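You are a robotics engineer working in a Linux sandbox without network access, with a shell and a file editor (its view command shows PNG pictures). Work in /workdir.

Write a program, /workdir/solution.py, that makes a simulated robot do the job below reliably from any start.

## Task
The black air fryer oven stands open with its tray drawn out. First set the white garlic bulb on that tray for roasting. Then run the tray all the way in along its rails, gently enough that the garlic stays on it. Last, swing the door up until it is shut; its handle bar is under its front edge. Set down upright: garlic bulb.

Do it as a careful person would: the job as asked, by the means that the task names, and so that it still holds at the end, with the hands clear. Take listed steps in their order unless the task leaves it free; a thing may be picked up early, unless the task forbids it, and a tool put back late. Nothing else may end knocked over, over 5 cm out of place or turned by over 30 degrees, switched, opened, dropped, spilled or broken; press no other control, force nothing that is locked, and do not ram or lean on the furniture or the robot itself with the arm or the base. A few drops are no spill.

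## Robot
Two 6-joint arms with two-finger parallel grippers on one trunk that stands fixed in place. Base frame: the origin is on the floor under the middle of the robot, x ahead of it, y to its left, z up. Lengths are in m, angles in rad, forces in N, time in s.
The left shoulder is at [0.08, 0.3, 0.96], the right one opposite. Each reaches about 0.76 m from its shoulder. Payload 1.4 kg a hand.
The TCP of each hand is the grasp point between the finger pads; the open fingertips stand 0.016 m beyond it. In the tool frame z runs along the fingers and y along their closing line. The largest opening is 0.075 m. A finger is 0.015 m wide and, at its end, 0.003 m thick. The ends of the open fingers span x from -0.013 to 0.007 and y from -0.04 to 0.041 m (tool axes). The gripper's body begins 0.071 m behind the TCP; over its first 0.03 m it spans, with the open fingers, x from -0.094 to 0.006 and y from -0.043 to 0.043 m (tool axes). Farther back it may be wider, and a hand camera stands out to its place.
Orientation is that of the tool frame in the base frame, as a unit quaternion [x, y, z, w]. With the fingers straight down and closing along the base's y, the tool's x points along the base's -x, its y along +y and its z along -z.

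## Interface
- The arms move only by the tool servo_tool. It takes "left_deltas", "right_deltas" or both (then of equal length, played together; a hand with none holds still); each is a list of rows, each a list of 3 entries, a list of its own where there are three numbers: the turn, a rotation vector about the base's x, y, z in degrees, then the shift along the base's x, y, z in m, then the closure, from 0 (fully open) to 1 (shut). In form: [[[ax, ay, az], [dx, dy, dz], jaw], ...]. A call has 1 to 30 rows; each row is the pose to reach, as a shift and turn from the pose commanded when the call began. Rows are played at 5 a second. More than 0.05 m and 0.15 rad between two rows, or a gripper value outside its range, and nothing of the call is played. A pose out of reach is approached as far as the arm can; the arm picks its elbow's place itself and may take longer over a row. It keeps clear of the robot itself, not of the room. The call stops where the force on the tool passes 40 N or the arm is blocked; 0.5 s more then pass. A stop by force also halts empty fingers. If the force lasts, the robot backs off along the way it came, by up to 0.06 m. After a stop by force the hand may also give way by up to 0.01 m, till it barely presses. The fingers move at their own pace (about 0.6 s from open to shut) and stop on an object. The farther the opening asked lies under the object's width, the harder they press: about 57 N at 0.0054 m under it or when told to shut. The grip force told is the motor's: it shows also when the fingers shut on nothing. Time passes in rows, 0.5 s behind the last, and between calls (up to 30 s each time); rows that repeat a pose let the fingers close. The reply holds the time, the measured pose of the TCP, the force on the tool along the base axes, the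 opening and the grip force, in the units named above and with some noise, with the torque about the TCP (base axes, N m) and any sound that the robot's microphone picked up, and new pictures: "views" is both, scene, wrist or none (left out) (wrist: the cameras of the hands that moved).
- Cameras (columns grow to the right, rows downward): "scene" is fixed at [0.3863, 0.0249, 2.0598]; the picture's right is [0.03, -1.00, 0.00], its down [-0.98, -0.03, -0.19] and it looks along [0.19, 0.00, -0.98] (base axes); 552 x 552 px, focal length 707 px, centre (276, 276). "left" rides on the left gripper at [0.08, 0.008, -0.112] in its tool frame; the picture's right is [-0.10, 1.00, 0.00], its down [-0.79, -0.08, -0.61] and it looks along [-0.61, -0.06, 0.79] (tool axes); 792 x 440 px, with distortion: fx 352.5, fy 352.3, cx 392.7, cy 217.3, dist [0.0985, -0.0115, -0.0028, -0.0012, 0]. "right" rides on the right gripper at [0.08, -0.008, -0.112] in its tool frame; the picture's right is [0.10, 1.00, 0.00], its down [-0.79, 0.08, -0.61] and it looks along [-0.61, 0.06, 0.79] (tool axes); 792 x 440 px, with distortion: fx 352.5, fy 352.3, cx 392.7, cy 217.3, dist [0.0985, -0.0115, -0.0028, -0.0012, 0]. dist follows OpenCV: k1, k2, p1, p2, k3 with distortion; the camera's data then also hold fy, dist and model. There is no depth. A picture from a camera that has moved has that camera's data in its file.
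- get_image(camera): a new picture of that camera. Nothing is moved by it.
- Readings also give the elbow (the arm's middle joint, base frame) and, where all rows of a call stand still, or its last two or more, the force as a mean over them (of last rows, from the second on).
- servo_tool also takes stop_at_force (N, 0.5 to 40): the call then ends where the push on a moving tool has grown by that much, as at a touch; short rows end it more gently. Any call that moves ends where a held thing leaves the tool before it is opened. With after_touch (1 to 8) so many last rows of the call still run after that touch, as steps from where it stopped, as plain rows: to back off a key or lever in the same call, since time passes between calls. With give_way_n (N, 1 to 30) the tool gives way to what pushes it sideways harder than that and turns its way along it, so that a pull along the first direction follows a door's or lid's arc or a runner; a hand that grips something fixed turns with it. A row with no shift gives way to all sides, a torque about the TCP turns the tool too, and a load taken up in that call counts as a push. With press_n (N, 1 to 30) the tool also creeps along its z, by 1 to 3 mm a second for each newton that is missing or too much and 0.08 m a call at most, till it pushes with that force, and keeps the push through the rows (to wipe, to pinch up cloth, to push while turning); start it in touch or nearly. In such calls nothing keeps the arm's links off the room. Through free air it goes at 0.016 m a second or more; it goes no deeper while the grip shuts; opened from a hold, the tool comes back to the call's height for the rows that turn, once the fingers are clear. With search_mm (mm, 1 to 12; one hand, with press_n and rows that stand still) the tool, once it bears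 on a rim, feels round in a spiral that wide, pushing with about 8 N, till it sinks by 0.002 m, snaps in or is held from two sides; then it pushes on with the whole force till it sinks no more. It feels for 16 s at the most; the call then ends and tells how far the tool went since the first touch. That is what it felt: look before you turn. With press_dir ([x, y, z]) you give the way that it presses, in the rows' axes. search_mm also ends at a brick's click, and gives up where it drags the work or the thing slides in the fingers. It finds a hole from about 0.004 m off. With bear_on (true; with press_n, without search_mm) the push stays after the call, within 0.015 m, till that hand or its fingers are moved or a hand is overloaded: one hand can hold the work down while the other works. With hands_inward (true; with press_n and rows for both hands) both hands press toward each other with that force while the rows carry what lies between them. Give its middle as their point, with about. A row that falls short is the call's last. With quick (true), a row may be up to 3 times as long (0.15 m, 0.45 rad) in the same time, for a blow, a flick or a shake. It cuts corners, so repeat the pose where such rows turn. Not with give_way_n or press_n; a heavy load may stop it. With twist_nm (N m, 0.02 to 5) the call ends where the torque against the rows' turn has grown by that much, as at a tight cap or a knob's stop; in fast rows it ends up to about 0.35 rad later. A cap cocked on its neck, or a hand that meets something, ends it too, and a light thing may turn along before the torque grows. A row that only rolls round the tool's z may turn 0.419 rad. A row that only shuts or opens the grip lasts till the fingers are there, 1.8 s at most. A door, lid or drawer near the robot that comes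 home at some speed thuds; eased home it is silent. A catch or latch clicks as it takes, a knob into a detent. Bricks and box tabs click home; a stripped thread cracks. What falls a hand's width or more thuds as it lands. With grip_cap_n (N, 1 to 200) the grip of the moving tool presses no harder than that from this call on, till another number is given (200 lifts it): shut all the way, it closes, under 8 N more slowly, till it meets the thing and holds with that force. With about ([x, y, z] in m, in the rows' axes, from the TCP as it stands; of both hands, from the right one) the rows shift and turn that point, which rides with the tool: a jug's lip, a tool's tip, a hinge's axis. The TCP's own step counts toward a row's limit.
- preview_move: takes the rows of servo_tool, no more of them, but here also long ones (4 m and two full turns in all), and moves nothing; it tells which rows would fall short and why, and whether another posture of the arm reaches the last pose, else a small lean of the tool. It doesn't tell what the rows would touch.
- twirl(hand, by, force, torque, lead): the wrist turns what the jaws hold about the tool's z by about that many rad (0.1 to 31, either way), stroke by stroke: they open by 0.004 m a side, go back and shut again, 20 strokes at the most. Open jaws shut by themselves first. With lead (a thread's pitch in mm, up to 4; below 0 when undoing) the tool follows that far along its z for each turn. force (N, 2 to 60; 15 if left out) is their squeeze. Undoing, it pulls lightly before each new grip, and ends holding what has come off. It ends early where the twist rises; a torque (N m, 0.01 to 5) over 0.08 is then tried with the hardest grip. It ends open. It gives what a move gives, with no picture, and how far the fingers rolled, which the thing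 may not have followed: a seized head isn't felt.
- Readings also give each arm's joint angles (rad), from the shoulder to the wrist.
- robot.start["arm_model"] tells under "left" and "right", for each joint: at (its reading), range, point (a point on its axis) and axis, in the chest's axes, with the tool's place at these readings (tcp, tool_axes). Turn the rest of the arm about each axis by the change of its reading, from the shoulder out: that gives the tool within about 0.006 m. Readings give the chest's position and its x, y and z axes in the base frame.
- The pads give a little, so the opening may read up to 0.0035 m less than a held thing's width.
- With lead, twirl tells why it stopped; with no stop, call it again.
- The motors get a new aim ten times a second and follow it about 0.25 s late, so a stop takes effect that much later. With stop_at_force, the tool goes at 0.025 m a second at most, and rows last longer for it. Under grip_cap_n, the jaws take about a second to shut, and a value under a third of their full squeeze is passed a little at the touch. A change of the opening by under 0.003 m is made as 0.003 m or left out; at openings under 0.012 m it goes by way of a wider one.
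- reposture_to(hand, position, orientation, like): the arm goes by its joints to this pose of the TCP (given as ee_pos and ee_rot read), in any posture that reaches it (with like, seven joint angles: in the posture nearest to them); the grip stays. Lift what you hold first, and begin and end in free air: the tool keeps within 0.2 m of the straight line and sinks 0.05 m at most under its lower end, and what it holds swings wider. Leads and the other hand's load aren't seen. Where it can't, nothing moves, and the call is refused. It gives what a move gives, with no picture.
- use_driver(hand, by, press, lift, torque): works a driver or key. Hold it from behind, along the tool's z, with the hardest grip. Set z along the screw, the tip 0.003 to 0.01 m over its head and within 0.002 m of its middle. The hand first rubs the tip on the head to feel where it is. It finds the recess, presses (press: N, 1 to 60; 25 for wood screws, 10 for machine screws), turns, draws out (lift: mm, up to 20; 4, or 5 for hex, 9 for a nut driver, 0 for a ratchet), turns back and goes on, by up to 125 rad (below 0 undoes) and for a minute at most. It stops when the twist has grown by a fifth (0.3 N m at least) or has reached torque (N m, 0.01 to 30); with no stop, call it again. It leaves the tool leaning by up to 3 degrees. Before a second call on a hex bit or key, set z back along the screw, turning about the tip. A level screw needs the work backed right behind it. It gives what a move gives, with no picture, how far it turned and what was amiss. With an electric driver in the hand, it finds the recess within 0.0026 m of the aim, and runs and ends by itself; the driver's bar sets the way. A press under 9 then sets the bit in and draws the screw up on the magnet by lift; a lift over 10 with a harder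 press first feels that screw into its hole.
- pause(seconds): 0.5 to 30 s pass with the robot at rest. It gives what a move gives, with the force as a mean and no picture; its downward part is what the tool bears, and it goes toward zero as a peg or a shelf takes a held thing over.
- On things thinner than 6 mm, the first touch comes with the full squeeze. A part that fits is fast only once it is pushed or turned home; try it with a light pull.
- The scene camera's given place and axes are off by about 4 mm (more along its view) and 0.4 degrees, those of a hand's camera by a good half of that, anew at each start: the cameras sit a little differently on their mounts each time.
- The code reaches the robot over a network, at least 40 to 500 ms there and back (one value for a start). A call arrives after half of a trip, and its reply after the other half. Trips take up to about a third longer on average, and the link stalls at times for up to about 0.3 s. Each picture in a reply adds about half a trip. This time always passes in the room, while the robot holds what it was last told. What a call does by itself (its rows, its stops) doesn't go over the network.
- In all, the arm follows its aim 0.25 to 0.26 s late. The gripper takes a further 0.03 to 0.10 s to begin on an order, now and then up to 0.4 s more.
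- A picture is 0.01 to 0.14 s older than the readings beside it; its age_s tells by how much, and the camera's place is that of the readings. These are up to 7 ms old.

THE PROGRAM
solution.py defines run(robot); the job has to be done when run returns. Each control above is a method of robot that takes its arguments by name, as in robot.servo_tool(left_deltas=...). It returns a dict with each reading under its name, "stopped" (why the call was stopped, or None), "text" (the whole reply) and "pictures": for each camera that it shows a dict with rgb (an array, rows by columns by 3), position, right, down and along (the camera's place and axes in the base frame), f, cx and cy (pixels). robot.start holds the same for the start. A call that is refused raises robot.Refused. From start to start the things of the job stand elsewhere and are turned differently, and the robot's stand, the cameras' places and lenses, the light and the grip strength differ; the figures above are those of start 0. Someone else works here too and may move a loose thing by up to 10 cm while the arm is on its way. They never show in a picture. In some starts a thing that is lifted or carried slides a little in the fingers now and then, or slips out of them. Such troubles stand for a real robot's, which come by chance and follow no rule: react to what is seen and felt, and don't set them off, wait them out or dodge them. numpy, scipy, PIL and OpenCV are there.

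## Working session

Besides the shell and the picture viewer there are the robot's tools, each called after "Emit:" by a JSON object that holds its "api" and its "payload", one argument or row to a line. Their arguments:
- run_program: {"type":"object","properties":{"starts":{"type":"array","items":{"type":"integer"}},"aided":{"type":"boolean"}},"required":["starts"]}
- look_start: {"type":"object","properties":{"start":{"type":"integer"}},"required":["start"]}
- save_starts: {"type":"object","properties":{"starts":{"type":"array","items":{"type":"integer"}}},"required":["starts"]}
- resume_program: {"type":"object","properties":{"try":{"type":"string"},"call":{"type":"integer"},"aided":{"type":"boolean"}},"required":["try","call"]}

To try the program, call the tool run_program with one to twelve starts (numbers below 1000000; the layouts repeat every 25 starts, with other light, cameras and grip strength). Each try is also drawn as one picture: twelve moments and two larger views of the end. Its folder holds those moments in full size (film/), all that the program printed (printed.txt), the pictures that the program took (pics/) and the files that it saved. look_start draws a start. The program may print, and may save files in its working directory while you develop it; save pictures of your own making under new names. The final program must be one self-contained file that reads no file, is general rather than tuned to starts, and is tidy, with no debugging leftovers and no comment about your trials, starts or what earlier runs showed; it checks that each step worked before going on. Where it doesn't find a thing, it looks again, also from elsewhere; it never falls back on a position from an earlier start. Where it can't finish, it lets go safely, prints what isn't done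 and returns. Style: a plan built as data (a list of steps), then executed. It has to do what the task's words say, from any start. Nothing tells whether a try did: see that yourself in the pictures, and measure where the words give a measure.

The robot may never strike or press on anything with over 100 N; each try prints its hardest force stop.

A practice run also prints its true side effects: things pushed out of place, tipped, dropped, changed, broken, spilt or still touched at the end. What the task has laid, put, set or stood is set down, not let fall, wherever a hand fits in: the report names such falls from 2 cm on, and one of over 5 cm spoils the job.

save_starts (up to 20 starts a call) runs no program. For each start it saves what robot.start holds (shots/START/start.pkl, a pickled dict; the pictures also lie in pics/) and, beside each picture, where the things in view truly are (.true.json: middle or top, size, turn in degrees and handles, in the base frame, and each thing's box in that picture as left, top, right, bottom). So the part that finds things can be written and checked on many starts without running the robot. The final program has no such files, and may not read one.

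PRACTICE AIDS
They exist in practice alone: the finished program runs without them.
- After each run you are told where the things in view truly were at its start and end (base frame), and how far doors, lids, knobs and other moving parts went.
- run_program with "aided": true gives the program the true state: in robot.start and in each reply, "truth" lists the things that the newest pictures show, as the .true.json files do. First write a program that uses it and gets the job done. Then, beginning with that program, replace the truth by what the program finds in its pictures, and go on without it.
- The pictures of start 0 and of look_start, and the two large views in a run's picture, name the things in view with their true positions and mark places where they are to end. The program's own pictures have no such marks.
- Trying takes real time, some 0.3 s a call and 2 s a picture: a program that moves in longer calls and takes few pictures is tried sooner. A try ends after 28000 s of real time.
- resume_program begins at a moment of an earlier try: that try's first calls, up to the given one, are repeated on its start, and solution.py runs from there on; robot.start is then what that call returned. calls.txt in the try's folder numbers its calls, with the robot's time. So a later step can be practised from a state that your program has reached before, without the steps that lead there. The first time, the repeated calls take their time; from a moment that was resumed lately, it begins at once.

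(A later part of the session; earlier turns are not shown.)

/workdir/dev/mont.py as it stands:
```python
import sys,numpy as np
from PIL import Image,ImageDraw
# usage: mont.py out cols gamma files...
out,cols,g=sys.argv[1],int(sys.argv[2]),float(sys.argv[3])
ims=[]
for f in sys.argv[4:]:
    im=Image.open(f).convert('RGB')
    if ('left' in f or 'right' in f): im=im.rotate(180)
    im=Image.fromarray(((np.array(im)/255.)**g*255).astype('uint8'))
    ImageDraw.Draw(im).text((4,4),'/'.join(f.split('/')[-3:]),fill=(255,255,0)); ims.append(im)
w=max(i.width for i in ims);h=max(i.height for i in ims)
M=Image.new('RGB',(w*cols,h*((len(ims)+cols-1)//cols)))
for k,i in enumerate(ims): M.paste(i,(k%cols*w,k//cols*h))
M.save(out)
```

Emit:
{"api": "run_program", "payload": {
  "starts": [0,18,13,14,19,21,7,6],
  "aided": true
}}

```text
start 0: the program ran to its end; ended at 31 s after 14 calls; force stops 0; side effects: none; picture: runs/005_start0/film.png
truly, at the start (base frame, m): garlic bulb middle [0.638, -0.131, 0.943], turned 160.0 degrees; air fryer oven tray top [0.745, 0.17, 0.993], turned -90.0 degrees; air fryer oven tray middle [0.745, 0.17, 0.993], slid to 0.17 (shut 0.0, open 0.17); air fryer oven door middle [0.642, 0.17, 0.948], turned to 81.8 degrees (shut 0.0, open 88.0); fruit tartlet middle [0.53, 0.4, 0.933]; hulled strawberry middle [0.625, -0.208, 0.932], turned -180.0 degrees; snack tray middle [0.585, 0.43, 0.925], turned -176.0 degrees; fruit tartlet middle [0.55, 0.5, 0.933]; fruit tartlet middle [0.6, 0.43, 0.933]; fruit tartlet middle [0.63, 0.351, 0.932]; fruit tartlet middle [0.63, 0.51, 0.933]; can drawer middle [0.744, -0.11, 0.746], slid to 0.0 (shut 0.0, open 0.432)
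truly, at the end (base frame, m): garlic bulb middle [0.638, -0.131, 0.943], turned 160.0 degrees; air fryer oven tray top [0.745, 0.17, 0.993], turned -90.0 degrees; air fryer oven tray middle [0.745, 0.17, 0.993], slid to 0.17 (shut 0.0, open 0.17); air fryer oven door middle [0.642, 0.17, 0.948], turned to 81.9 degrees (shut 0.0, open 88.0); fruit tartlet middle [0.53, 0.4, 0.933]; fruit tartlet middle [0.63, 0.351, 0.932]; snack tray middle [0.585, 0.43, 0.925], turned -176.0 degrees; fruit tartlet middle [0.6, 0.43, 0.933]; hulled strawberry middle [0.625, -0.208, 0.932], turned -180.0 degrees; fruit tartlet middle [0.55, 0.5, 0.933]; fruit tartlet middle [0.63, 0.51, 0.933]; utensil top drawer middle [0.744, 0.427, 0.743], slid to 0.0 (shut 0.0, open 0.432); air fryer oven dial middle [0.769, 0.26, 1.245], turned to 0.0 degrees (shut 0.0, open 270.0)
truly, parts that move: air fryer oven tray slides from 0 (shut) to 170 (open) mm: 170 at the start, 170 to 170 on the way, 170 at the end; air fryer oven door turns from 0 (shut) to 88 (open) degrees: 81.8 at the start, 81.8 to 81.9 on the way, 81.9 at the end; can drawer slides from 0 (shut) to 432 (open) mm: 0 at the start, 0 to 0 on the way, 0 at the end; air fryer oven dial turns from 0 (shut) to 270 (open) degrees: 0 at the start, 0 to 0 on the way, 0 at the end; utensil top drawer slides from 0 (shut) to 432 (open) mm: 0 at the start, 0 to 0 on the way, 0 at the end
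s allow a turn about the tool's z of: [2.094, -2.094]"]
 right t 10.6 want [ 0.5516 -0.1563  1.038 ] err [ 0.0012 -0.002  -0.0088] rot [-0.2  0.6 -0.2] F [-4.6, -1.6, -4.3] w 0.0749 None q [0.281, 0.365, 0.0, 1.377, 0.572, 1.574, 0.0]
     ["right joints allow a turn about the tool's z of: [2.094, -2.094]"]
 right t 13.2 want [ 0.38 -0.28  1.05] err [0.0041 0.0021 0.0024] rot [-0.  -0.6  0.4] F [3.6, 1.2, 2.5] w 0.0749 None q [0.093, -0.328, 0.0, 1.972, 0.702, 1.635, 0.061]
     ["right joints allow a turn about the tool's z of: [2.094, -2.269]"]
o1 left t 15.3 want [0.44 0.17 1.02] err [-0.0025  0.0035 -0.0029] rot [-0.3  0.7  0. ] F [-5.1, 3.2, -3.4] w 0.0749 None q [0.386, -0.202, 0.0, 2.175, 0.143, 1.751, 0.115]
     ["left joints allow a turn about the tool's z of: [2.094, -1.92]"]
o2 left t 16.9 want [0.46 0.17 0.99] err [ 0.0002 -0.0012  0.0038] rot [-0.4 -0.4 -0.1] F [-0.7, -1.8, 1.5] w 0.0749 None q [0.379, -0.127, 0.0, 2.292, -0.155, 1.754, 0.091]
     ["left joints allow a turn about the tool's z of: [2.094, -1.92]"]
 left t 18.9 want [0.46 0.17 1.08] err [ 0.0013 -0.0027 -0.0031] rot [ 0.5  0.2 -0.2] F [-3.4, 1.1, -3.4] w 0.0749 None q [0.38, -0.145, 0.0, 1.92, 0.298, 1.752, 0.091]
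     ["left joints allow a turn about the tool's z of: [2.094, -1.92]"]
o3 left t 21.3 want [0.66 0.2  1.07] err [-0.0031 -0.0006  0.0061] rot [-0.  -0.8  0.1] F [-12.0, 0.2, -5.6] w 0.0749 None q [0.166, 0.574, 0.0, 1.063, 0.408, 1.566, -0.003]
     ["left joints allow a turn about the tool's z of: [2.094, -2.094]"]
 left t 25.4 want [0.56 0.2  1.08] err [ 0.0011 -0.002  -0.0037] rot [ 0.3  0.6 -0.4] F [7.6, -1.0, 1.7] w 0.0749 None q [0.087, 0.105, 0.0, 1.874, 0.04, 1.487, 1.527]
     ["left joints allow a turn about the tool's z of: [3.665, -0.524]"]
o4 left t 26.9 want [0.57 0.2  1.02] err [-0.0003 -0.0031  0.0049] rot [ 0.2 -0.6 -0.4] F [2.1, -0.5, 3.6] w 0.0749 None q [0.089, 0.187, 0.0, 2.011, -0.197, 1.487, 1.527]
     ["left joints allow a turn about the tool's z of: [3.665, -0.524]"]
 left t 29.2 want [0.44 0.2  1.02] err [ 0.0012 -0.0008 -0.0017] rot [0.2 0.7 0. ] F [4.0, 1.3, 0.2] w 0.0749 None q [0.127, -0.284, 0.0, 2.637, -0.508, 1.525, 1.557]
     ["left joints allow a turn about the tool's z of: [3.665, -0.349]"]
o5 left t 30.7 want [0.45 0.19 0.96] err [0.0019 0.0005 0.0039] rot [ 0.2 -0.3 -0.3] F [-0.3, 1.4, 3.4] w 0.0749 None q [0.154, 0.086, 0.0, 2.773, -1.119, 1.545, 1.564]
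     ["left joints allow a turn about the tool's z of: [3.665, -0.349]"]

start 18: the program ran to its end; ended at 24 s after 14 calls; force stops 0; side effects: none; picture: runs/005_start18/film.png
truly, at the start (base frame, m): garlic bulb middle [0.705, -0.26, 0.943], turned -83.0 degrees; air fryer oven tray top [0.745, 0.17, 0.993], turned -90.0 degrees; air fryer oven tray middle [0.745, 0.17, 0.993], slid to 0.17 (shut 0.0, open 0.17); air fryer oven door middle [0.642, 0.17, 0.948], turned to 81.8 degrees (shut 0.0, open 88.0); hulled strawberry middle [0.625, -0.349, 0.932], turned -180.0 degrees; fruit tartlet middle [0.53, 0.4, 0.933]; snack tray middle [0.585, 0.43, 0.925], turned -176.0 degrees; fruit tartlet middle [0.6, 0.43, 0.933]; fruit tartlet middle [0.63, 0.351, 0.932]; can drawer middle [0.744, -0.11, 0.746], slid to 0.0 (shut 0.0, open 0.432)
truly, at the end (base frame, m): garlic bulb middle [0.705, -0.26, 0.943], turned -83.0 degrees; air fryer oven tray top [0.745, 0.17, 0.993], turned -90.0 degrees; air fryer oven tray middle [0.745, 0.17, 0.993], slid to 0.17 (shut 0.0, open 0.17); air fryer oven door middle [0.642, 0.17, 0.948], turned to 81.9 degrees (shut 0.0, open 88.0); fruit tartlet middle [0.53, 0.4, 0.933]; fruit tartlet middle [0.63, 0.351, 0.932]; snack tray middle [0.585, 0.43, 0.925], turned -176.0 degrees; fruit tartlet middle [0.6, 0.43, 0.933]; hulled strawberry middle [0.625, -0.349, 0.932], turned -180.0 degrees; utensil top drawer middle [0.744, 0.427, 0.743], slid to 0.0 (shut 0.0, open 0.432); air fryer oven dial middle [0.769, 0.26, 1.245], turned to 0.0 degrees (shut 0.0, open 270.0)
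truly, parts that move: air fryer oven tray slides from 0 (shut) to 170 (open) mm: 170 at the start, 170 to 170 on the way, 170 at the end; air fryer oven door turns from 0 (shut) to 88 (open) degrees: 81.8 at the start, 81.8 to 81.9 on the way, 81.9 at the end; can drawer slides from 0 (shut) to 432 (open) mm: 0 at the start, 0 to 0 on the way, 0 at the end; air fryer oven dial turns from 0 (shut) to 270 (open) degrees: 0 at the start, 0 to 0 on the way, 0 at the end; utensil top drawer slides from 0 (shut) to 432 (open) mm: 0 at the start, 0 to 0 on the way, 0 at the end
"right joints allow a turn about the tool's z of: [2.094, -2.094]"]
 right t 8.2 want [ 0.6152 -0.2656  1.038 ] err [ 0.0016  0.0038 -0.0087] rot [-0.   0.3 -0.2] F [-0.1, -0.7, -2.5] w 0.075 None q [0.07, 0.565, 0.0, 1.086, 0.66, 1.58, 0.007]
     ["right joints allow a turn about the tool's z of: [2.094, -2.094]"]
 right t 10.5 want [ 0.38 -0.28  1.05] err [ 0.003  -0.0012  0.0017] rot [-0.1 -0.5  0.2] F [-0.2, -2.3, -0.9] w 0.075 None q [0.08, -0.332, 0.0, 1.976, 0.703, 1.625, 0.052]
     ["right joints allow a turn about the tool's z of: [2.094, -2.269]"]
o1 left t 12.3 want [0.44 0.17 1.02] err [-0.0022  0.0022 -0.002 ] rot [-0.1  1.   0.2] F [0.0, 0.0, 0.9] w 0.075 None q [0.393, -0.197, 0.0, 2.162, 0.155, 1.759, 0.119]
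     ["left joints allow a turn about the tool's z of: [2.094, -1.92]"]
o2 left t 13.3 want [0.46 0.17 0.99] err [ 0.     -0.0022  0.0047] rot [-0.4 -0.5  0.1] F [2.3, -1.5, 2.7] w 0.075 None q [0.384, -0.127, 0.0, 2.29, -0.155, 1.761, 0.094]
     ["left joints allow a turn about the tool's z of: [2.094, -1.92]"]
 left t 14.7 want [0.46 0.17 1.08] err [-0.0008  0.001  -0.0005] rot [0.1 0.  0.2] F [-0.8, -0.6, -3.3] w 0.075 None q [0.374, -0.157, 0.0, 1.925, 0.304, 1.751, 0.094]
     ["left joints allow a turn about the tool's z of: [2.094, -1.92]"]
o3 left t 16.6 want [0.66 0.2  1.07] err [-0.0008 -0.004   0.004 ] rot [-0.1 -0.6  0.5] F [-11.5, 1.9, -5.8] w 0.075 None q [0.173, 0.588, 0.0, 1.047, 0.414, 1.576, 0.003]
     ["left joints allow a turn about the tool's z of: [2.094, -2.094]"]
 left t 20.1 want [0.56 0.2  1.08] err [ 0.0024 -0.0019 -0.0053] rot [ 0.2  0.7 -0.2] F [5.9, -0.4, 1.5] w 0.075 None q [0.089, 0.11, 0.0, 1.873, 0.038, 1.491, 1.531]
     ["left joints allow a turn about the tool's z of: [3.665, -0.524]"]
o4 left t 21.2 want [0.57 0.2  1.02] err [ 0.0007 -0.0011  0.0055] rot [ 0.1 -0.4 -0.1] F [-1.8, 0.4, 1.7] w 0.075 None q [0.086, 0.188, 0.0, 2.004, -0.19, 1.489, 1.529]
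     ["left joints allow a turn about the tool's z of: [3.665, -0.524]"]
 left t 22.8 want [0.44 0.2  1.02] err [ 0.0028 -0.0003  0.0002] rot [ 0.2  0.3 -0.3] F [6.7, 0.8, 1.2] w 0.075 None q [0.122, -0.281, 0.0, 2.632, -0.511, 1.517, 1.553]
     ["left joints allow a turn about the tool's z of: [3.665, -0.349]"]
o5 left t 24.0 want [0.45 0.19 0.96] err [0.0012 0.0002 0.0044] rot [ 0.2 -0.4 -0.2] F [0.2, 1.3, 3.9] w 0.075 None q [0.157, 0.079, 0.0, 2.775, -1.114, 1.55, 1.564]
     ["left joints allow a turn about the tool's z of: [3.665, -0.349]"]

start 13: the program ran to its end; ended at 24 s after 14 calls; force stops 0; side effects: none; picture: runs/005_start13/film.png
truly, at the start (base frame, m): garlic bulb middle [0.528, -0.202, 0.943], turned 167.0 degrees; air fryer oven tray top [0.695, 0.02, 0.993], turned -90.0 degrees; air fryer oven tray middle [0.695, 0.02, 0.993], slid to 0.17 (shut 0.0, open 0.17); air fryer oven door middle [0.592, 0.02, 0.948], turned to 81.8 degrees (shut 0.0, open 88.0); fruit tartlet middle [0.48, 0.25, 0.933]; fruit tartlet middle [0.5, 0.35, 0.933]; snack tray middle [0.535, 0.28, 0.925], turned -176.0 degrees; hulled strawberry middle [0.496, -0.43, 0.932], turned -180.0 degrees; fruit tartlet middle [0.55, 0.28, 0.933]; fruit tartlet middle [0.58, 0.36, 0.933]; fruit tartlet middle [0.58, 0.201, 0.932]; can drawer middle [0.694, -0.26, 0.746], slid to 0.0 (shut 0.0, open 0.432); utensil top drawer middle [0.694, 0.277, 0.743], slid to 0.0 (shut 0.0, open 0.432)
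truly, at the end (base frame, m): garlic bulb middle [0.528, -0.202, 0.943], turned 167.0 degrees; air fryer oven tray top [0.695, 0.02, 0.993], turned -90.0 degrees; air fryer oven tray middle [0.695, 0.02, 0.993], slid to 0.17 (shut 0.0, open 0.17); air fryer oven door middle [0.592, 0.02, 0.948], turned to 81.8 degrees (shut 0.0, open 88.0); hulled strawberry middle [0.496, -0.43, 0.932], turned -180.0 degrees; fruit tartlet middle [0.48, 0.25, 0.933]; fruit tartlet middle [0.58, 0.201, 0.932]; snack tray middle [0.535, 0.28, 0.925], turned -176.0 degrees; fruit tartlet middle [0.55, 0.28, 0.933]; fruit tartlet middle [0.5, 0.35, 0.933]; fruit tartlet middle [0.58, 0.36, 0.933]; can drawer middle [0.694, -0.26, 0.746], slid to 0.0 (shut 0.0, open 0.432); air fryer oven dial middle [0.719, 0.11, 1.245], turned to 0.0 degrees (shut 0.0, open 270.0)
truly, parts that move: air fryer oven tray slides from 0 (shut) to 170 (open) mm: 170 at the start, 170 to 170 on the way, 170 at the end; air fryer oven door turns from 0 (shut) to 88 (open) degrees: 81.8 at the start, 81.8 to 81.8 on the way, 81.8 at the end; can drawer slides from 0 (shut) to 432 (open) mm: 0 at the start, 0 to 0 on the way, 0 at the end; utensil top drawer slides from 0 (shut) to 432 (open) mm: 0 at the start, 0 to 0 on the way, 0 at the end; air fryer oven dial turns from 0 (shut) to 270 (open) degrees: 0 at the start, 0 to 0 on the way, 0 at the end
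nts allow a turn about the tool's z of: [2.094, -2.094]"]
 right t 8.0 want [ 0.4399 -0.2204  1.038 ] err [-0.0001 -0.0017 -0.0054] rot [ 0.2  0.5 -0.4] F [-0.7, -0.8, -4.3] w 0.0749 None q [0.202, -0.12, 0.0, 1.911, 0.524, 1.571, 0.003]
     ["right joints allow a turn about the tool's z of: [2.094, -2.094]"]
 right t 9.3 want [ 0.38 -0.28  1.05] err [0.0031 0.0007 0.0015] rot [ 0.2 -0.4  0.6] F [1.2, 0.1, -1.1] w 0.0749 None q [0.08, -0.328, 0.0, 1.974, 0.705, 1.618, 0.054]
     ["right joints allow a turn about the tool's z of: [2.094, -2.094]"]
o1 left t 11.7 want [0.39 0.02 1.02] err [-0.0026  0.004  -0.0031] rot [ 0.3  0.5 -0.1] F [-1.8, 5.7, -2.7] w 0.0749 None q [0.887, 0.007, 0.0, 1.958, 0.267, 2.169, 0.41]
     ["left joints allow a turn about the tool's z of: [2.443, -1.571]"]
o2 left t 12.7 want [0.41 0.02 0.99] err [-0.0017 -0.0007  0.0044] rot [-0.5  0.1 -0.3] F [0.2, -0.4, 2.9] w 0.0749 None q [0.864, 0.054, 0.0, 2.084, -0.026, 2.178, 0.34]
     ["left joints allow a turn about the tool's z of: [2.443, -1.745]"]
 left t 14.1 want [0.41 0.02 1.08] err [-0.0006  0.0006 -0.0036] rot [ 0.3 -0.  -0. ] F [-4.1, 3.1, -4.7] w 0.0749 None q [0.853, 0.035, 0.0, 1.728, 0.408, 2.159, 0.358]
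     ["left joints allow a turn about the tool's z of: [2.443, -1.745]"]
o3 left t 16.1 want [0.61 0.05 1.07] err [-0.0015 -0.0002  0.005 ] rot [-0.3 -0.2  0.3] F [-9.3, 4.3, -3.5] w 0.0749 None q [0.494, 0.6, 0.0, 1.016, 0.463, 1.854, 0.159]
     ["left joints allow a turn about the tool's z of: [2.269, -1.92]"]
 left t 19.5 want [0.51 0.05 1.08] err [ 0.0021  0.0007 -0.0034] rot [ 0.6  0.4 -0.3] F [4.1, -0.4, 0.1] w 0.0749 None q [0.524, 0.096, 0.0, 1.878, 0.068, 1.883, 1.716]
     ["left joints allow a turn about the tool's z of: [3.84, -0.175]"]
o4 left t 20.6 want [0.52 0.05 1.02] err [-0.002  -0.0016  0.0052] rot [-0.2 -0.4 -0.2] F [-0.2, -0.5, 2.0] w 0.0749 None q [0.52, 0.169, 0.0, 2.021, -0.168, 1.88, 1.719]
     ["left joints allow a turn about the tool's z of: [3.84, -0.175]"]
 left t 22.4 want [0.39 0.05 1.02] err [ 0.0022 -0.0009 -0.0003] rot [ 0.3  0.3 -0.3] F [2.6, -0.3, 1.9] w 0.0749 None q [0.777, -0.188, 0.0, 2.552, -0.475, 2.143, 1.744]
     ["left joints allow a turn about the tool's z of: [3.84, -0.175]"]
o5 left t 23.5 want [0.4  0.04 0.96] err [ 0.0022 -0.0005  0.0022] rot [-0.5 -0.1 -0.2] F [-0.7, 0.3, 4.6] w 0.0749 None q [0.784, 0.162, 0.0, 2.672, -1.054, 2.166, 1.696]
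     ["left joints allow a turn about the tool's z of: [3.665, -0.349]"]

start 14: the program ran to its end; ended at 23 s after 14 calls; force stops 0; side effects: none; picture: runs/005_start14/film.png
truly, at the start (base frame, m): garlic bulb middle [0.59, -0.261, 0.943], turned 4.0 degrees; air fryer oven tray top [0.745, 0.17, 0.993], turned -90.0 degrees; air fryer oven tray middle [0.745, 0.17, 0.993], slid to 0.17 (shut 0.0, open 0.17); air fryer oven door middle [0.642, 0.17, 0.948], turned to 81.8 degrees (shut 0.0, open 88.0); hulled strawberry middle [0.512, -0.28, 0.932], turned -180.0 degrees; fruit tartlet middle [0.53, 0.4, 0.933]; snack tray middle [0.585, 0.43, 0.925], turned -176.0 degrees; fruit tartlet middle [0.6, 0.43, 0.933]; fruit tartlet middle [0.63, 0.351, 0.932]; can drawer middle [0.744, -0.11, 0.746], slid to 0.0 (shut 0.0, open 0.432)
truly, at the end (base frame, m): garlic bulb middle [0.59, -0.261, 0.943], turned 4.0 degrees; air fryer oven tray top [0.745, 0.17, 0.993], turned -90.0 degrees; air fryer oven tray middle [0.745, 0.17, 0.993], slid to 0.17 (shut 0.0, open 0.17); air fryer oven door middle [0.642, 0.17, 0.948], turned to 81.9 degrees (shut 0.0, open 88.0); hulled strawberry middle [0.512, -0.28, 0.932], turned -180.0 degrees; fruit tartlet middle [0.53, 0.4, 0.933]; fruit tartlet middle [0.63, 0.351, 0.932]; snack tray middle [0.585, 0.43, 0.925], turned -176.0 degrees; fruit tartlet middle [0.6, 0.43, 0.933]; utensil top drawer middle [0.744, 0.427, 0.743], slid to 0.0 (shut 0.0, open 0.432); air fryer oven dial middle [0.769, 0.26, 1.245], turned to 0.0 degrees (shut 0.0, open 270.0)
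truly, parts that move: air fryer oven tray slides from 0 (shut) to 170 (open) mm: 170 at the start, 170 to 170 on the way, 170 at the end; air fryer oven door turns from 0 (shut) to 88 (open) degrees: 81.8 at the start, 81.8 to 81.9 on the way, 81.9 at the end; can drawer slides from 0 (shut) to 432 (open) mm: 0 at the start, 0 to 0 on the way, 0 at the end; air fryer oven dial turns from 0 (shut) to 270 (open) degrees: 0 at the start, 0 to 0 on the way, 0 at the end; utensil top drawer slides from 0 (shut) to 432 (open) mm: 0 at the start, 0 to 0 on the way, 0 at the end
 ["right joints allow a turn about the tool's z of: [2.094, -2.094]"]
 right t 7.5 want [ 0.5002 -0.2676  1.038 ] err [ 0.001  -0.0007 -0.0063] rot [-0.   0.7 -0.3] F [0.7, -1.1, -2.5] w 0.075 None q [0.072, 0.089, 0.0, 1.705, 0.522, 1.573, 0.003]
     ["right joints allow a turn about the tool's z of: [2.094, -2.094]"]
 right t 9.1 want [ 0.38 -0.28  1.05] err [ 0.0041 -0.0013  0.0028] rot [-0.1 -0.6  0.2] F [2.2, -0.4, 1.7] w 0.075 None q [0.079, -0.328, 0.0, 1.97, 0.703, 1.625, 0.052]
     ["right joints allow a turn about the tool's z of: [2.094, -2.094]"]
o1 left t 10.9 want [0.44 0.17 1.02] err [-0.0014  0.0024 -0.0035] rot [0.1 0.5 0.1] F [1.4, 0.3, 1.0] w 0.075 None q [0.391, -0.195, 0.0, 2.171, 0.14, 1.758, 0.113]
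     ["left joints allow a turn about the tool's z of: [2.094, -1.92]"]
o2 left t 11.9 want [0.46 0.17 0.99] err [-0.0008 -0.0026  0.0036] rot [-0.3 -0.1 -0.2] F [-0.9, -0.1, 2.1] w 0.075 None q [0.384, -0.129, 0.0, 2.292, -0.152, 1.754, 0.093]
     ["left joints allow a turn about the tool's z of: [2.094, -1.92]"]
 left t 13.4 want [0.46 0.17 1.08] err [-0.0003 -0.0005 -0.005 ] rot [ 0.3  0.1 -0.3] F [-1.7, 0.7, -3.6] w 0.075 None q [0.375, -0.155, 0.0, 1.939, 0.284, 1.744, 0.089]
     ["left joints allow a turn about the tool's z of: [2.094, -1.92]"]
o3 left t 15.4 want [0.66 0.2  1.07] err [-0.0017 -0.0016  0.0049] rot [-0.2 -0.6 -0.2] F [-12.8, 2.1, -5.4] w 0.075 None q [0.166, 0.581, 0.0, 1.058, 0.408, 1.559, -0.005]
     ["left joints allow a turn about the tool's z of: [2.094, -2.094]"]
 left t 18.9 want [0.56 0.2  1.08] err [ 0.001  -0.0017 -0.0042] rot [ 0.3  0.7 -0.3] F [5.3, -0.3, 1.9] w 0.075 None q [0.087, 0.103, 0.0, 1.876, 0.042, 1.489, 1.527]
     ["left joints allow a turn about the tool's z of: [3.665, -0.524]"]
o4 left t 20.0 want [0.57 0.2  1.02] err [-0.0011 -0.0008  0.0049] rot [ 0.4 -0.5 -0.2] F [0.3, 0.1, 2.9] w 0.075 None q [0.084, 0.182, 0.0, 2.012, -0.192, 1.489, 1.525]
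     ["left joints allow a turn about the tool's z of: [3.665, -0.524]"]
 left t 21.6 want [0.44 0.2  1.02] err [ 0.0032 -0.0002 -0.0007] rot [0.2 0.5 0.1] F [4.5, 0.7, 0.2] w 0.075 None q [0.126, -0.279, 0.0, 2.632, -0.51, 1.527, 1.557]
     ["left joints allow a turn about the tool's z of: [3.665, -0.349]"]
o5 left t 22.8 want [0.45 0.19 0.96] err [0.0019 0.0006 0.0046] rot [ 0.1 -0.5 -0. ] F [0.5, 0.6, 2.7] w 0.075 None q [0.157, 0.084, 0.0, 2.775, -1.121, 1.555, 1.564]
     ["left joints allow a turn about the tool's z of: [3.665, -0.349]"]

start 19: the program ran to its end; ended at 26 s after 14 calls; force stops 0; side effects: none; picture: runs/005_start19/film.png
truly, at the start (base frame, m): garlic bulb middle [0.745, -0.131, 0.943], turned -63.0 degrees; air fryer oven tray top [0.745, 0.17, 0.993], turned -90.0 degrees; air fryer oven tray middle [0.745, 0.17, 0.993], slid to 0.17 (shut 0.0, open 0.17); air fryer oven door middle [0.642, 0.17, 0.948], turned to 81.8 degrees (shut 0.0, open 88.0); fruit tartlet middle [0.53, 0.4, 0.933]; hulled strawberry middle [0.625, -0.198, 0.932], turned -180.0 degrees; snack tray middle [0.585, 0.43, 0.925], turned -176.0 degrees; fruit tartlet middle [0.55, 0.5, 0.933]; fruit tartlet middle [0.6, 0.43, 0.933]; fruit tartlet middle [0.63, 0.351, 0.932]; fruit tartlet middle [0.63, 0.51, 0.933]; can drawer middle [0.744, -0.11, 0.746], slid to 0.0 (shut 0.0, open 0.432)
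truly, at the end (base frame, m): garlic bulb middle [0.775, -0.216, 0.943], turned -60.0 degrees; air fryer oven tray top [0.745, 0.17, 0.993], turned -90.0 degrees; air fryer oven tray middle [0.745, 0.17, 0.993], slid to 0.17 (shut 0.0, open 0.17); air fryer oven door middle [0.642, 0.17, 0.948], turned to 81.9 degrees (shut 0.0, open 88.0); fruit tartlet middle [0.53, 0.4, 0.933]; fruit tartlet middle [0.63, 0.351, 0.932]; snack tray middle [0.585, 0.43, 0.925], turned -176.0 degrees; hulled strawberry middle [0.625, -0.198, 0.932], turned -180.0 degrees; fruit tartlet middle [0.6, 0.43, 0.933]; fruit tartlet middle [0.55, 0.5, 0.933]; fruit tartlet middle [0.63, 0.51, 0.933]; air fryer oven dial middle [0.769, 0.26, 1.245], turned to 0.0 degrees (shut 0.0, open 270.0); utensil top drawer middle [0.744, 0.427, 0.743], slid to 0.0 (shut 0.0, open 0.432)
truly, parts that move: air fryer oven tray slides from 0 (shut) to 170 (open) mm: 170 at the start, 170 to 170 on the way, 170 at the end; air fryer oven door turns from 0 (shut) to 88 (open) degrees: 81.8 at the start, 81.8 to 81.9 on the way, 81.9 at the end; can drawer slides from 0 (shut) to 432 (open) mm: 0 at the start, 0 to 0 on the way, 0 at the end; air fryer oven dial turns from 0 (shut) to 270 (open) degrees: 0 at the start, 0 to 0 on the way, 0 at the end; utensil top drawer slides from 0 (shut) to 432 (open) mm: 0 at the start, 0 to 0 on the way, 0 at the end
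s allow a turn about the tool's z of: [2.094, -2.094]"]
 right t 9.2 want [ 0.6576 -0.1526  1.038 ] err [ 0.0034  0.002  -0.0054] rot [ 0.2 -0.1 -0.4] F [12.7, 4.6, 3.6] w 0.0751 None q [0.246, 0.691, 0.0, 0.986, 0.45, 1.578, 0.007]
     ["right joints allow a turn about the tool's z of: [2.094, -2.094]"]
 right t 12.0 want [ 0.38 -0.28  1.05] err [0.0025 0.0014 0.0031] rot [-0.  -0.4  0.1] F [2.4, 0.9, 0.0] w 0.0751 None q [0.091, -0.328, 0.0, 1.967, 0.712, 1.634, 0.063]
     ["right joints allow a turn about the tool's z of: [2.094, -2.269]"]
o1 left t 13.8 want [0.44 0.17 1.02] err [-0.0037  0.004  -0.0039] rot [-0.   1.   0.1] F [-4.2, 2.7, -2.3] w 0.0751 None q [0.387, -0.202, 0.0, 2.175, 0.152, 1.754, 0.115]
     ["left joints allow a turn about the tool's z of: [2.094, -1.92]"]
o2 left t 15.0 want [0.46 0.17 0.99] err [-0.0008 -0.0002  0.0031] rot [-0.3 -0.4  0. ] F [-4.6, 0.2, 0.4] w 0.0751 None q [0.377, -0.131, 0.0, 2.299, -0.159, 1.751, 0.089]
     ["left joints allow a turn about the tool's z of: [2.094, -1.92]"]
 left t 16.5 want [0.46 0.17 1.08] err [-0.0014 -0.0001 -0.0033] rot [ 0.2 -0.  -0.1] F [-2.3, 0.5, -3.4] w 0.0751 None q [0.375, -0.161, 0.0, 1.939, 0.29, 1.747, 0.093]
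     ["left joints allow a turn about the tool's z of: [2.094, -1.92]"]
o3 left t 18.4 want [0.66 0.2  1.07] err [-0.0042 -0.0026  0.0035] rot [-0.2 -0.5  0. ] F [-10.8, 2.0, -6.0] w 0.0751 None q [0.169, 0.571, 0.0, 1.075, 0.403, 1.566, -0.002]
     ["left joints allow a turn about the tool's z of: [2.094, -2.094]"]
 left t 21.9 want [0.56 0.2  1.08] err [ 0.0017 -0.0013 -0.0025] rot [ 0.4  0.4 -0.2] F [3.8, 0.2, 0.0] w 0.0751 None q [0.087, 0.105, 0.0, 1.871, 0.042, 1.489, 1.525]
     ["left joints allow a turn about the tool's z of: [3.665, -0.524]"]
o4 left t 23.1 want [0.57 0.2  1.02] err [ 0.0001 -0.0002  0.0056] rot [ 0.4 -0.2 -0.3] F [1.1, -1.4, 3.7] w 0.0751 None q [0.084, 0.185, 0.0, 2.0, -0.18, 1.489, 1.525]
     ["left joints allow a turn about the tool's z of: [3.665, -0.524]"]
 left t 24.7 want [0.44 0.2  1.02] err [ 0.0028 -0.0007 -0.0014] rot [ 0.1 -0.1 -0. ] F [5.4, 0.4, 1.4] w 0.0751 None q [0.126, -0.274, 0.0, 2.641, -0.532, 1.525, 1.555]
     ["left joints allow a turn about the tool's z of: [3.665, -0.349]"]
o5 left t 25.9 want [0.45 0.19 0.96] err [ 0.0019 -0.0006  0.0028] rot [ 0.1 -0.  -0.2] F [0.5, 0.8, 2.8] w 0.0751 None q [0.159, 0.086, 0.0, 2.772, -1.114, 1.553, 1.566]
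     ["left joints allow a turn about the tool's z of: [3.665, -0.349]"]

start 21: the program ran to its end; ended at 27 s after 14 calls; force stops 0; side effects: none; picture: runs/005_start21/film.png
truly, at the start (base frame, m): garlic bulb middle [0.564, -0.195, 0.943], turned -170.0 degrees; air fryer oven tray top [0.745, 0.07, 0.993], turned -90.0 degrees; air fryer oven tray middle [0.745, 0.07, 0.993], slid to 0.17 (shut 0.0, open 0.17); air fryer oven door middle [0.642, 0.07, 0.948], turned to 81.8 degrees (shut 0.0, open 88.0); fruit tartlet middle [0.53, 0.3, 0.933]; hulled strawberry middle [0.625, -0.44, 0.932], turned -180.0 degrees; snack tray middle [0.585, 0.33, 0.925], turned -176.0 degrees; fruit tartlet middle [0.6, 0.33, 0.933]; fruit tartlet middle [0.63, 0.251, 0.932]; can drawer middle [0.744, -0.21, 0.746], slid to 0.0 (shut 0.0, open 0.432)
truly, at the end (base frame, m): garlic bulb middle [0.524, -0.266, 0.943], turned -171.0 degrees; air fryer oven tray top [0.745, 0.07, 0.993], turned -90.0 degrees; air fryer oven tray middle [0.745, 0.07, 0.993], slid to 0.17 (shut 0.0, open 0.17); air fryer oven door middle [0.642, 0.07, 0.948], turned to 81.9 degrees (shut 0.0, open 88.0); fruit tartlet middle [0.53, 0.3, 0.933]; fruit tartlet middle [0.63, 0.251, 0.932]; snack tray middle [0.585, 0.33, 0.925], turned -176.0 degrees; fruit tartlet middle [0.6, 0.33, 0.933]; hulled strawberry middle [0.625, -0.44, 0.932], turned -180.0 degrees; air fryer oven dial middle [0.769, 0.16, 1.245], turned to 0.0 degrees (shut 0.0, open 270.0); utensil top drawer middle [0.744, 0.327, 0.743], slid to 0.0 (shut 0.0, open 0.432)
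truly, parts that move: air fryer oven tray slides from 0 (shut) to 170 (open) mm: 170 at the start, 170 to 170 on the way, 170 at the end; air fryer oven door turns from 0 (shut) to 88 (open) degrees: 81.8 at the start, 81.8 to 81.9 on the way, 81.9 at the end; can drawer slides from 0 (shut) to 432 (open) mm: 0 at the start, 0 to 0 on the way, 0 at the end; air fryer oven dial turns from 0 (shut) to 270 (open) degrees: 0 at the start, 0 to 0 on the way, 0 at the end; utensil top drawer slides from 0 (shut) to 432 (open) mm: 0 at the start, 0 to 0 on the way, 0 at the end
"right joints allow a turn about the tool's z of: [2.094, -2.094]"]
 right t 9.0 want [ 0.4759 -0.2134  1.038 ] err [ 0.0005 -0.0018 -0.0031] rot [ 0.   0.4 -0.3] F [0.3, 0.0, -2.3] w 0.075 None q [0.201, 0.019, 0.0, 1.77, 0.522, 1.571, 0.003]
     ["right joints allow a turn about the tool's z of: [2.094, -2.094]"]
 right t 10.6 want [ 0.38 -0.28  1.05] err [0.0063 0.0018 0.0008] rot [ 0.  -0.8  0.5] F [1.4, 0.8, 3.0] w 0.075 None q [0.086, -0.321, 0.0, 1.976, 0.689, 1.623, 0.054]
     ["right joints allow a turn about the tool's z of: [2.094, -2.094]"]
o1 left t 13.0 want [0.44 0.07 1.02] err [-0.004   0.0049 -0.0012] rot [0.2 0.5 0. ] F [-1.9, 0.0, 1.1] w 0.075 None q [0.672, -0.005, 0.0, 1.981, 0.188, 1.997, 0.269]
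     ["left joints allow a turn about the tool's z of: [2.269, -1.745]"]
o2 left t 14.3 want [0.46 0.07 0.99] err [-0.0002 -0.0017  0.0044] rot [-0.5  0.1 -0.3] F [-0.1, 0.4, 3.2] w 0.075 None q [0.656, 0.065, 0.0, 2.091, -0.105, 1.997, 0.222]
     ["left joints allow a turn about the tool's z of: [2.269, -1.745]"]
 left t 16.1 want [0.46 0.07 1.08] err [-0.0003 -0.0029 -0.0069] rot [ 0.7  0.4 -0.2] F [-0.8, 1.4, -3.3] w 0.075 None q [0.654, 0.049, 0.0, 1.738, 0.333, 1.99, 0.232]
     ["left joints allow a turn about the tool's z of: [2.269, -1.745]"]
o3 left t 18.3 want [0.66 0.1  1.07] err [-0.0032  0.0031  0.0071] rot [-0.5 -0.6 -0. ] F [-12.0, 5.1, -5.3] w 0.075 None q [0.354, 0.721, 0.0, 0.817, 0.517, 1.73, 0.089]
     ["left joints allow a turn about the tool's z of: [2.094, -1.92]"]
 left t 22.0 want [0.56 0.1  1.08] err [ 0.0014  0.     -0.0055] rot [ 0.5  0.6 -0.1] F [7.0, -3.4, 1.5] w 0.075 None q [0.347, 0.187, 0.0, 1.784, 0.054, 1.728, 1.641]
     ["left joints allow a turn about the tool's z of: [3.665, -0.349]"]
o4 left t 23.4 want [0.57 0.1  1.02] err [-0.0024 -0.0002  0.0059] rot [ 0.1 -0.5  0.1] F [0.2, -0.8, 2.6] w 0.075 None q [0.344, 0.253, 0.0, 1.92, -0.166, 1.728, 1.639]
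     ["left joints allow a turn about the tool's z of: [3.665, -0.349]"]
 left t 25.3 want [0.44 0.1  1.02] err [ 0.0012 -0.0031 -0.0013] rot [ 0.3  0.6 -0. ] F [5.2, -2.3, -0.7] w 0.075 None q [0.518, -0.14, 0.0, 2.522, -0.522, 1.902, 1.663]
     ["left joints allow a turn about the tool's z of: [3.665, -0.349]"]
o5 left t 26.7 want [0.45 0.09 0.96] err [-0.0013 -0.0009  0.0053] rot [-0.7 -0.4 -0.4] F [-0.4, 0.0, 3.8] w 0.075 None q [0.531, 0.18, 0.0, 2.649, -1.084, 1.913, 1.641]
     ["left joints allow a turn about the tool's z of: [3.665, -0.349]"]

start 7: the program ran to its end; ended at 25 s after 14 calls; force stops 0; side effects: none; picture: runs/005_start7/film.png
truly, at the start (base frame, m): garlic bulb middle [0.62, -0.114, 0.943], turned -53.0 degrees; air fryer oven tray top [0.745, 0.12, 0.993], turned -90.0 degrees; air fryer oven tray middle [0.745, 0.12, 0.993], slid to 0.17 (shut 0.0, open 0.17); air fryer oven door middle [0.642, 0.12, 0.948], turned to 81.8 degrees (shut 0.0, open 88.0); fruit tartlet middle [0.53, 0.35, 0.933]; hulled strawberry middle [0.66, -0.33, 0.932], turned -180.0 degrees; fruit tartlet middle [0.55, 0.45, 0.933]; snack tray middle [0.585, 0.38, 0.925], turned -176.0 degrees; fruit tartlet middle [0.6, 0.38, 0.933]; fruit tartlet middle [0.63, 0.301, 0.932]; fruit tartlet middle [0.63, 0.46, 0.933]; can drawer middle [0.744, -0.16, 0.746], slid to 0.0 (shut 0.0, open 0.432)
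truly, at the end (base frame, m): garlic bulb middle [0.62, -0.114, 0.943], turned -53.0 degrees; air fryer oven tray top [0.745, 0.12, 0.993], turned -90.0 degrees; air fryer oven tray middle [0.745, 0.12, 0.993], slid to 0.17 (shut 0.0, open 0.17); air fryer oven door middle [0.642, 0.12, 0.948], turned to 81.9 degrees (shut 0.0, open 88.0); fruit tartlet middle [0.53, 0.35, 0.933]; fruit tartlet middle [0.63, 0.301, 0.932]; snack tray middle [0.585, 0.38, 0.925], turned -176.0 degrees; fruit tartlet middle [0.6, 0.38, 0.933]; hulled strawberry middle [0.66, -0.33, 0.932], turned -180.0 degrees; fruit tartlet middle [0.55, 0.45, 0.933]; fruit tartlet middle [0.63, 0.46, 0.933]; utensil top drawer middle [0.744, 0.377, 0.743], slid to 0.0 (shut 0.0, open 0.432); air fryer oven dial middle [0.769, 0.21, 1.245], turned to 0.0 degrees (shut 0.0, open 270.0)
truly, parts that move: air fryer oven tray slides from 0 (shut) to 170 (open) mm: 170 at the start, 170 to 170 on the way, 170 at the end; air fryer oven door turns from 0 (shut) to 88 (open) degrees: 81.8 at the start, 81.8 to 81.9 on the way, 81.9 at the end; can drawer slides from 0 (shut) to 432 (open) mm: 0 at the start, 0 to 0 on the way, 0 at the end; air fryer oven dial turns from 0 (shut) to 270 (open) degrees: 0 at the start, 0 to 0 on the way, 0 at the end; utensil top drawer slides from 0 (shut) to 432 (open) mm: 0 at the start, 0 to 0 on the way, 0 at the end
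ints allow a turn about the tool's z of: [2.094, -2.094]"]
 right t 8.5 want [ 0.5346 -0.1424  1.038 ] err [ 0.0026 -0.0006 -0.0066] rot [ 0.   0.4 -0.7] F [5.2, 1.8, 0.2] w 0.0749 None q [0.319, 0.319, 0.0, 1.431, 0.562, 1.576, 0.009]
     ["right joints allow a turn about the tool's z of: [2.094, -2.094]"]
 right t 10.5 want [ 0.38 -0.28  1.05] err [0.0023 0.0017 0.0014] rot [ 0.3 -0.4  0.2] F [5.0, 0.6, 2.8] w 0.0749 None q [0.089, -0.332, 0.0, 1.976, 0.705, 1.628, 0.065]
     ["right joints allow a turn about the tool's z of: [2.094, -2.269]"]
o1 left t 12.6 want [0.44 0.12 1.02] err [-0.0038  0.0024 -0.0026] rot [0.1 0.8 0.1] F [-4.3, 3.6, -1.4] w 0.0749 None q [0.546, -0.112, 0.0, 2.091, 0.161, 1.892, 0.199]
     ["left joints allow a turn about the tool's z of: [2.269, -1.92]"]
o2 left t 13.6 want [0.46 0.12 0.99] err [-0.0007 -0.0017  0.0042] rot [-0.5 -0.   0.1] F [-0.4, -0.8, 3.1] w 0.0749 None q [0.531, -0.042, 0.0, 2.206, -0.136, 1.892, 0.164]
     ["left joints allow a turn about the tool's z of: [2.269, -1.92]"]
 left t 15.1 want [0.46 0.12 1.08] err [ 0.     -0.0017 -0.0069] rot [0.5 0.2 0.1] F [-1.0, 0.9, -4.0] w 0.0749 None q [0.527, -0.063, 0.0, 1.857, 0.298, 1.885, 0.168]
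     ["left joints allow a turn about the tool's z of: [2.269, -1.92]"]
o3 left t 17.1 want [0.66 0.15 1.07] err [-0.0014  0.0009  0.0075] rot [-0.3 -0.9  0.2] F [-11.6, 2.5, -4.3] w 0.0749 None q [0.262, 0.635, 0.0, 0.962, 0.449, 1.651, 0.045]
     ["left joints allow a turn about the tool's z of: [2.094, -1.92]"]
 left t 20.5 want [0.56 0.15 1.08] err [ 0.0009  0.0007 -0.0052] rot [ 0.5  0.8 -0.3] F [4.1, -1.0, 2.4] w 0.0749 None q [0.216, 0.133, 0.0, 1.845, 0.045, 1.606, 1.581]
     ["left joints allow a turn about the tool's z of: [3.665, -0.349]"]
o4 left t 21.7 want [0.57 0.15 1.02] err [ 0.0002 -0.0008  0.005 ] rot [ 0.3 -0.4 -0.3] F [0.7, -0.3, 3.0] w 0.0749 None q [0.215, 0.215, 0.0, 1.972, -0.183, 1.606, 1.581]
     ["left joints allow a turn about the tool's z of: [3.665, -0.349]"]
 left t 23.4 want [0.44 0.15 1.02] err [ 0.0016  0.001  -0.0044] rot [ 0.3  1.1 -0. ] F [4.3, -1.0, 0.2] w 0.0749 None q [0.323, -0.229, 0.0, 2.602, -0.518, 1.714, 1.607]
     ["left joints allow a turn about the tool's z of: [3.665, -0.349]"]
o5 left t 24.6 want [0.45 0.14 0.96] err [0.0014 0.0001 0.004 ] rot [-0.3 -0.4 -0.3] F [-0.3, 0.2, 3.9] w 0.0749 None q [0.349, 0.126, 0.0, 2.728, -1.114, 1.737, 1.602]
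     ["left joints allow a turn about the tool's z of: [3.665, -0.349]"]

start 6: the program ran to its end; ended at 26 s after 14 calls; force stops 0; side effects: none; picture: runs/005_start6/film.png
truly, at the start (base frame, m): garlic bulb middle [0.703, -0.177, 0.943], turned 38.0 degrees; air fryer oven tray top [0.745, 0.12, 0.993], turned -90.0 degrees; air fryer oven tray middle [0.745, 0.12, 0.993], slid to 0.17 (shut 0.0, open 0.17); air fryer oven door middle [0.642, 0.12, 0.948], turned to 81.8 degrees (shut 0.0, open 88.0); fruit tartlet middle [0.53, 0.35, 0.933]; fruit tartlet middle [0.55, 0.45, 0.933]; snack tray middle [0.585, 0.38, 0.925], turned -176.0 degrees; fruit tartlet middle [0.6, 0.38, 0.933]; fruit tartlet middle [0.63, 0.301, 0.932]; hulled strawberry middle [0.742, -0.33, 0.932], turned -180.0 degrees; fruit tartlet middle [0.63, 0.46, 0.933]; can drawer middle [0.744, -0.16, 0.746], slid to 0.0 (shut 0.0, open 0.432)
truly, at the end (base frame, m): garlic bulb middle [0.74, -0.22, 0.943], turned 41.0 degrees; air fryer oven tray top [0.745, 0.12, 0.993], turned -90.0 degrees; air fryer oven tray middle [0.745, 0.12, 0.993], slid to 0.17 (shut 0.0, open 0.17); air fryer oven door middle [0.642, 0.12, 0.948], turned to 81.9 degrees (shut 0.0, open 88.0); fruit tartlet middle [0.53, 0.35, 0.933]; fruit tartlet middle [0.63, 0.301, 0.932]; snack tray middle [0.585, 0.38, 0.925], turned -176.0 degrees; fruit tartlet middle [0.6, 0.38, 0.933]; fruit tartlet middle [0.55, 0.45, 0.933]; fruit tartlet middle [0.63, 0.46, 0.933]; hulled strawberry middle [0.742, -0.33, 0.932], turned -180.0 degrees; air fryer oven dial middle [0.769, 0.21, 1.245], turned to 0.0 degrees (shut 0.0, open 270.0); utensil top drawer middle [0.744, 0.377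, 0.743], slid to 0.0 (shut 0.0, open 0.432)
truly, parts that move: air fryer oven tray slides from 0 (shut) to 170 (open) mm: 170 at the start, 170 to 170 on the way, 170 at the end; air fryer oven door turns from 0 (shut) to 88 (open) degrees: 81.8 at the start, 81.8 to 81.9 on the way, 81.9 at the end; can drawer slides from 0 (shut) to 432 (open) mm: 0 at the start, 0 to 0 on the way, 0 at the end; air fryer oven dial turns from 0 (shut) to 270 (open) degrees: 0 at the start, 0 to 0 on the way, 0 at the end; utensil top drawer slides from 0 (shut) to 432 (open) mm: 0 at the start, 0 to 0 on the way, 0 at the end
 joints allow a turn about the tool's z of: [2.094, -2.094]"]
 right t 8.8 want [ 0.6146 -0.1939  1.038 ] err [ 0.001  -0.0008 -0.0084] rot [ 0.   0.5 -0.5] F [3.9, 0.9, -0.8] w 0.0751 None q [0.188, 0.606, 0.0, 1.018, 0.689, 1.574, 0.005]
     ["right joints allow a turn about the tool's z of: [2.094, -2.094]"]
 right t 11.2 want [ 0.38 -0.28  1.05] err [0.0052 0.002  0.0025] rot [ 0.1 -0.8  0.3] F [2.1, -0.8, 3.0] w 0.0751 None q [0.089, -0.325, 0.0, 1.97, 0.698, 1.628, 0.059]
     ["right joints allow a turn about the tool's z of: [2.094, -2.269]"]
o1 left t 13.2 want [0.44 0.12 1.02] err [-0.0037  0.0029 -0.0022] rot [ 0.2  0.9 -0. ] F [-3.0, 2.9, -1.0] w 0.0751 None q [0.545, -0.112, 0.0, 2.087, 0.166, 1.887, 0.195]
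     ["left joints allow a turn about the tool's z of: [2.269, -1.92]"]
o2 left t 14.3 want [0.46 0.12 0.99] err [ 0.0006 -0.0007  0.0054] rot [-0.1  0.  -0. ] F [-0.5, -0.6, 3.3] w 0.0751 None q [0.527, -0.04, 0.0, 2.197, -0.126, 1.887, 0.155]
     ["left joints allow a turn about the tool's z of: [2.269, -1.92]"]
 left t 15.8 want [0.46 0.12 1.08] err [ 0.0002 -0.0005 -0.0051] rot [ 0.5  0.1 -0.2] F [-1.2, 1.1, -2.0] w 0.0751 None q [0.524, -0.068, 0.0, 1.857, 0.3, 1.876, 0.161]
     ["left joints allow a turn about the tool's z of: [2.269, -1.92]"]
o3 left t 17.8 want [0.66 0.15 1.07] err [-0.002  -0.0017  0.0056] rot [-0.3 -0.6  0.1] F [-14.0, 3.0, -5.7] w 0.0751 None q [0.267, 0.641, 0.0, 0.956, 0.452, 1.655, 0.045]
     ["left joints allow a turn about the tool's z of: [2.094, -1.92]"]
 left t 21.4 want [0.56 0.15 1.08] err [ 0.0012 -0.0007 -0.0049] rot [ 0.3  0.7 -0.5] F [1.2, 0.8, -0.2] w 0.0751 None q [0.218, 0.134, 0.0, 1.843, 0.044, 1.604, 1.581]
     ["left joints allow a turn about the tool's z of: [3.665, -0.349]"]
o4 left t 22.6 want [0.57 0.15 1.02] err [-0.0014 -0.0007  0.0054] rot [ 0.  -0.1 -0.3] F [1.0, 0.5, 2.2] w 0.0751 None q [0.216, 0.209, 0.0, 1.974, -0.178, 1.604, 1.585]
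     ["left joints allow a turn about the tool's z of: [3.665, -0.349]"]
 left t 24.3 want [0.44 0.15 1.02] err [ 0.0011 -0.0005 -0.0012] rot [0.1 0.  0.1] F [2.1, 0.7, 1.9] w 0.0751 None q [0.332, -0.23, 0.0, 2.608, -0.539, 1.723, 1.609]
     ["left joints allow a turn about the tool's z of: [3.665, -0.349]"]
o5 left t 25.6 want [0.45 0.14 0.96] err [0.0017 0.0001 0.0029] rot [-0.1 -0.  -0.2] F [-0.4, 1.1, 4.3] w 0.0751 None q [0.351, 0.127, 0.0, 2.724, -1.107, 1.74, 1.604]
     ["left joints allow a turn about the tool's z of: [3.665, -0.349]"]
```

```bash
cd /workdir; F=""; for s in 0 18 13 14 19 21 7 6; do F="$F runs/005_start$s/pics/004_right.png"; done; python3 dev/mont.py pics/z.png 2 1 $F; python3 -c "
from PIL import Image
a=Image.open('pics/z.png');a.resize((a.width*3//4,a.height*3//4),Image.LANCZOS).save('pics/z.png')"
ls runs/005_start0/pics | grep png | tr '\n' ' '; F=""; for s in 18 6; do for k in $(ls runs/005_start$s/pics | grep left.png | tail -5 | grep -v 007); do F="$F runs/005_start$s/pics/$k"; done; done;  python3 dev/mont.py pics/z2.png 2 1 $F; python3 -c "
from PIL import Image
a=Image.open('pics/z2.png');a.resize((a.width*3//4,a.height*3//4),Image.LANCZOS).save('pics/z2.png')"
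```

```text
000_left.png 000_right.png 000_scene.png 003_right.png 005_right.png 005_scene.png 008_left.png 010_left.png 012_left.png 015_left.png 018_left.png Traceback (most recent call last):
  File "/workdir/dev/mont.py", line 7, in <module>
    im=Image.open(f).convert('RGB')
       ~~~~~~~~~~^^^
    fp = builtins.open(filename, "rb")
FileNotFoundError: [Errno 2] No such file or directory: 'runs/005_start0/pics/004_right.png'
```

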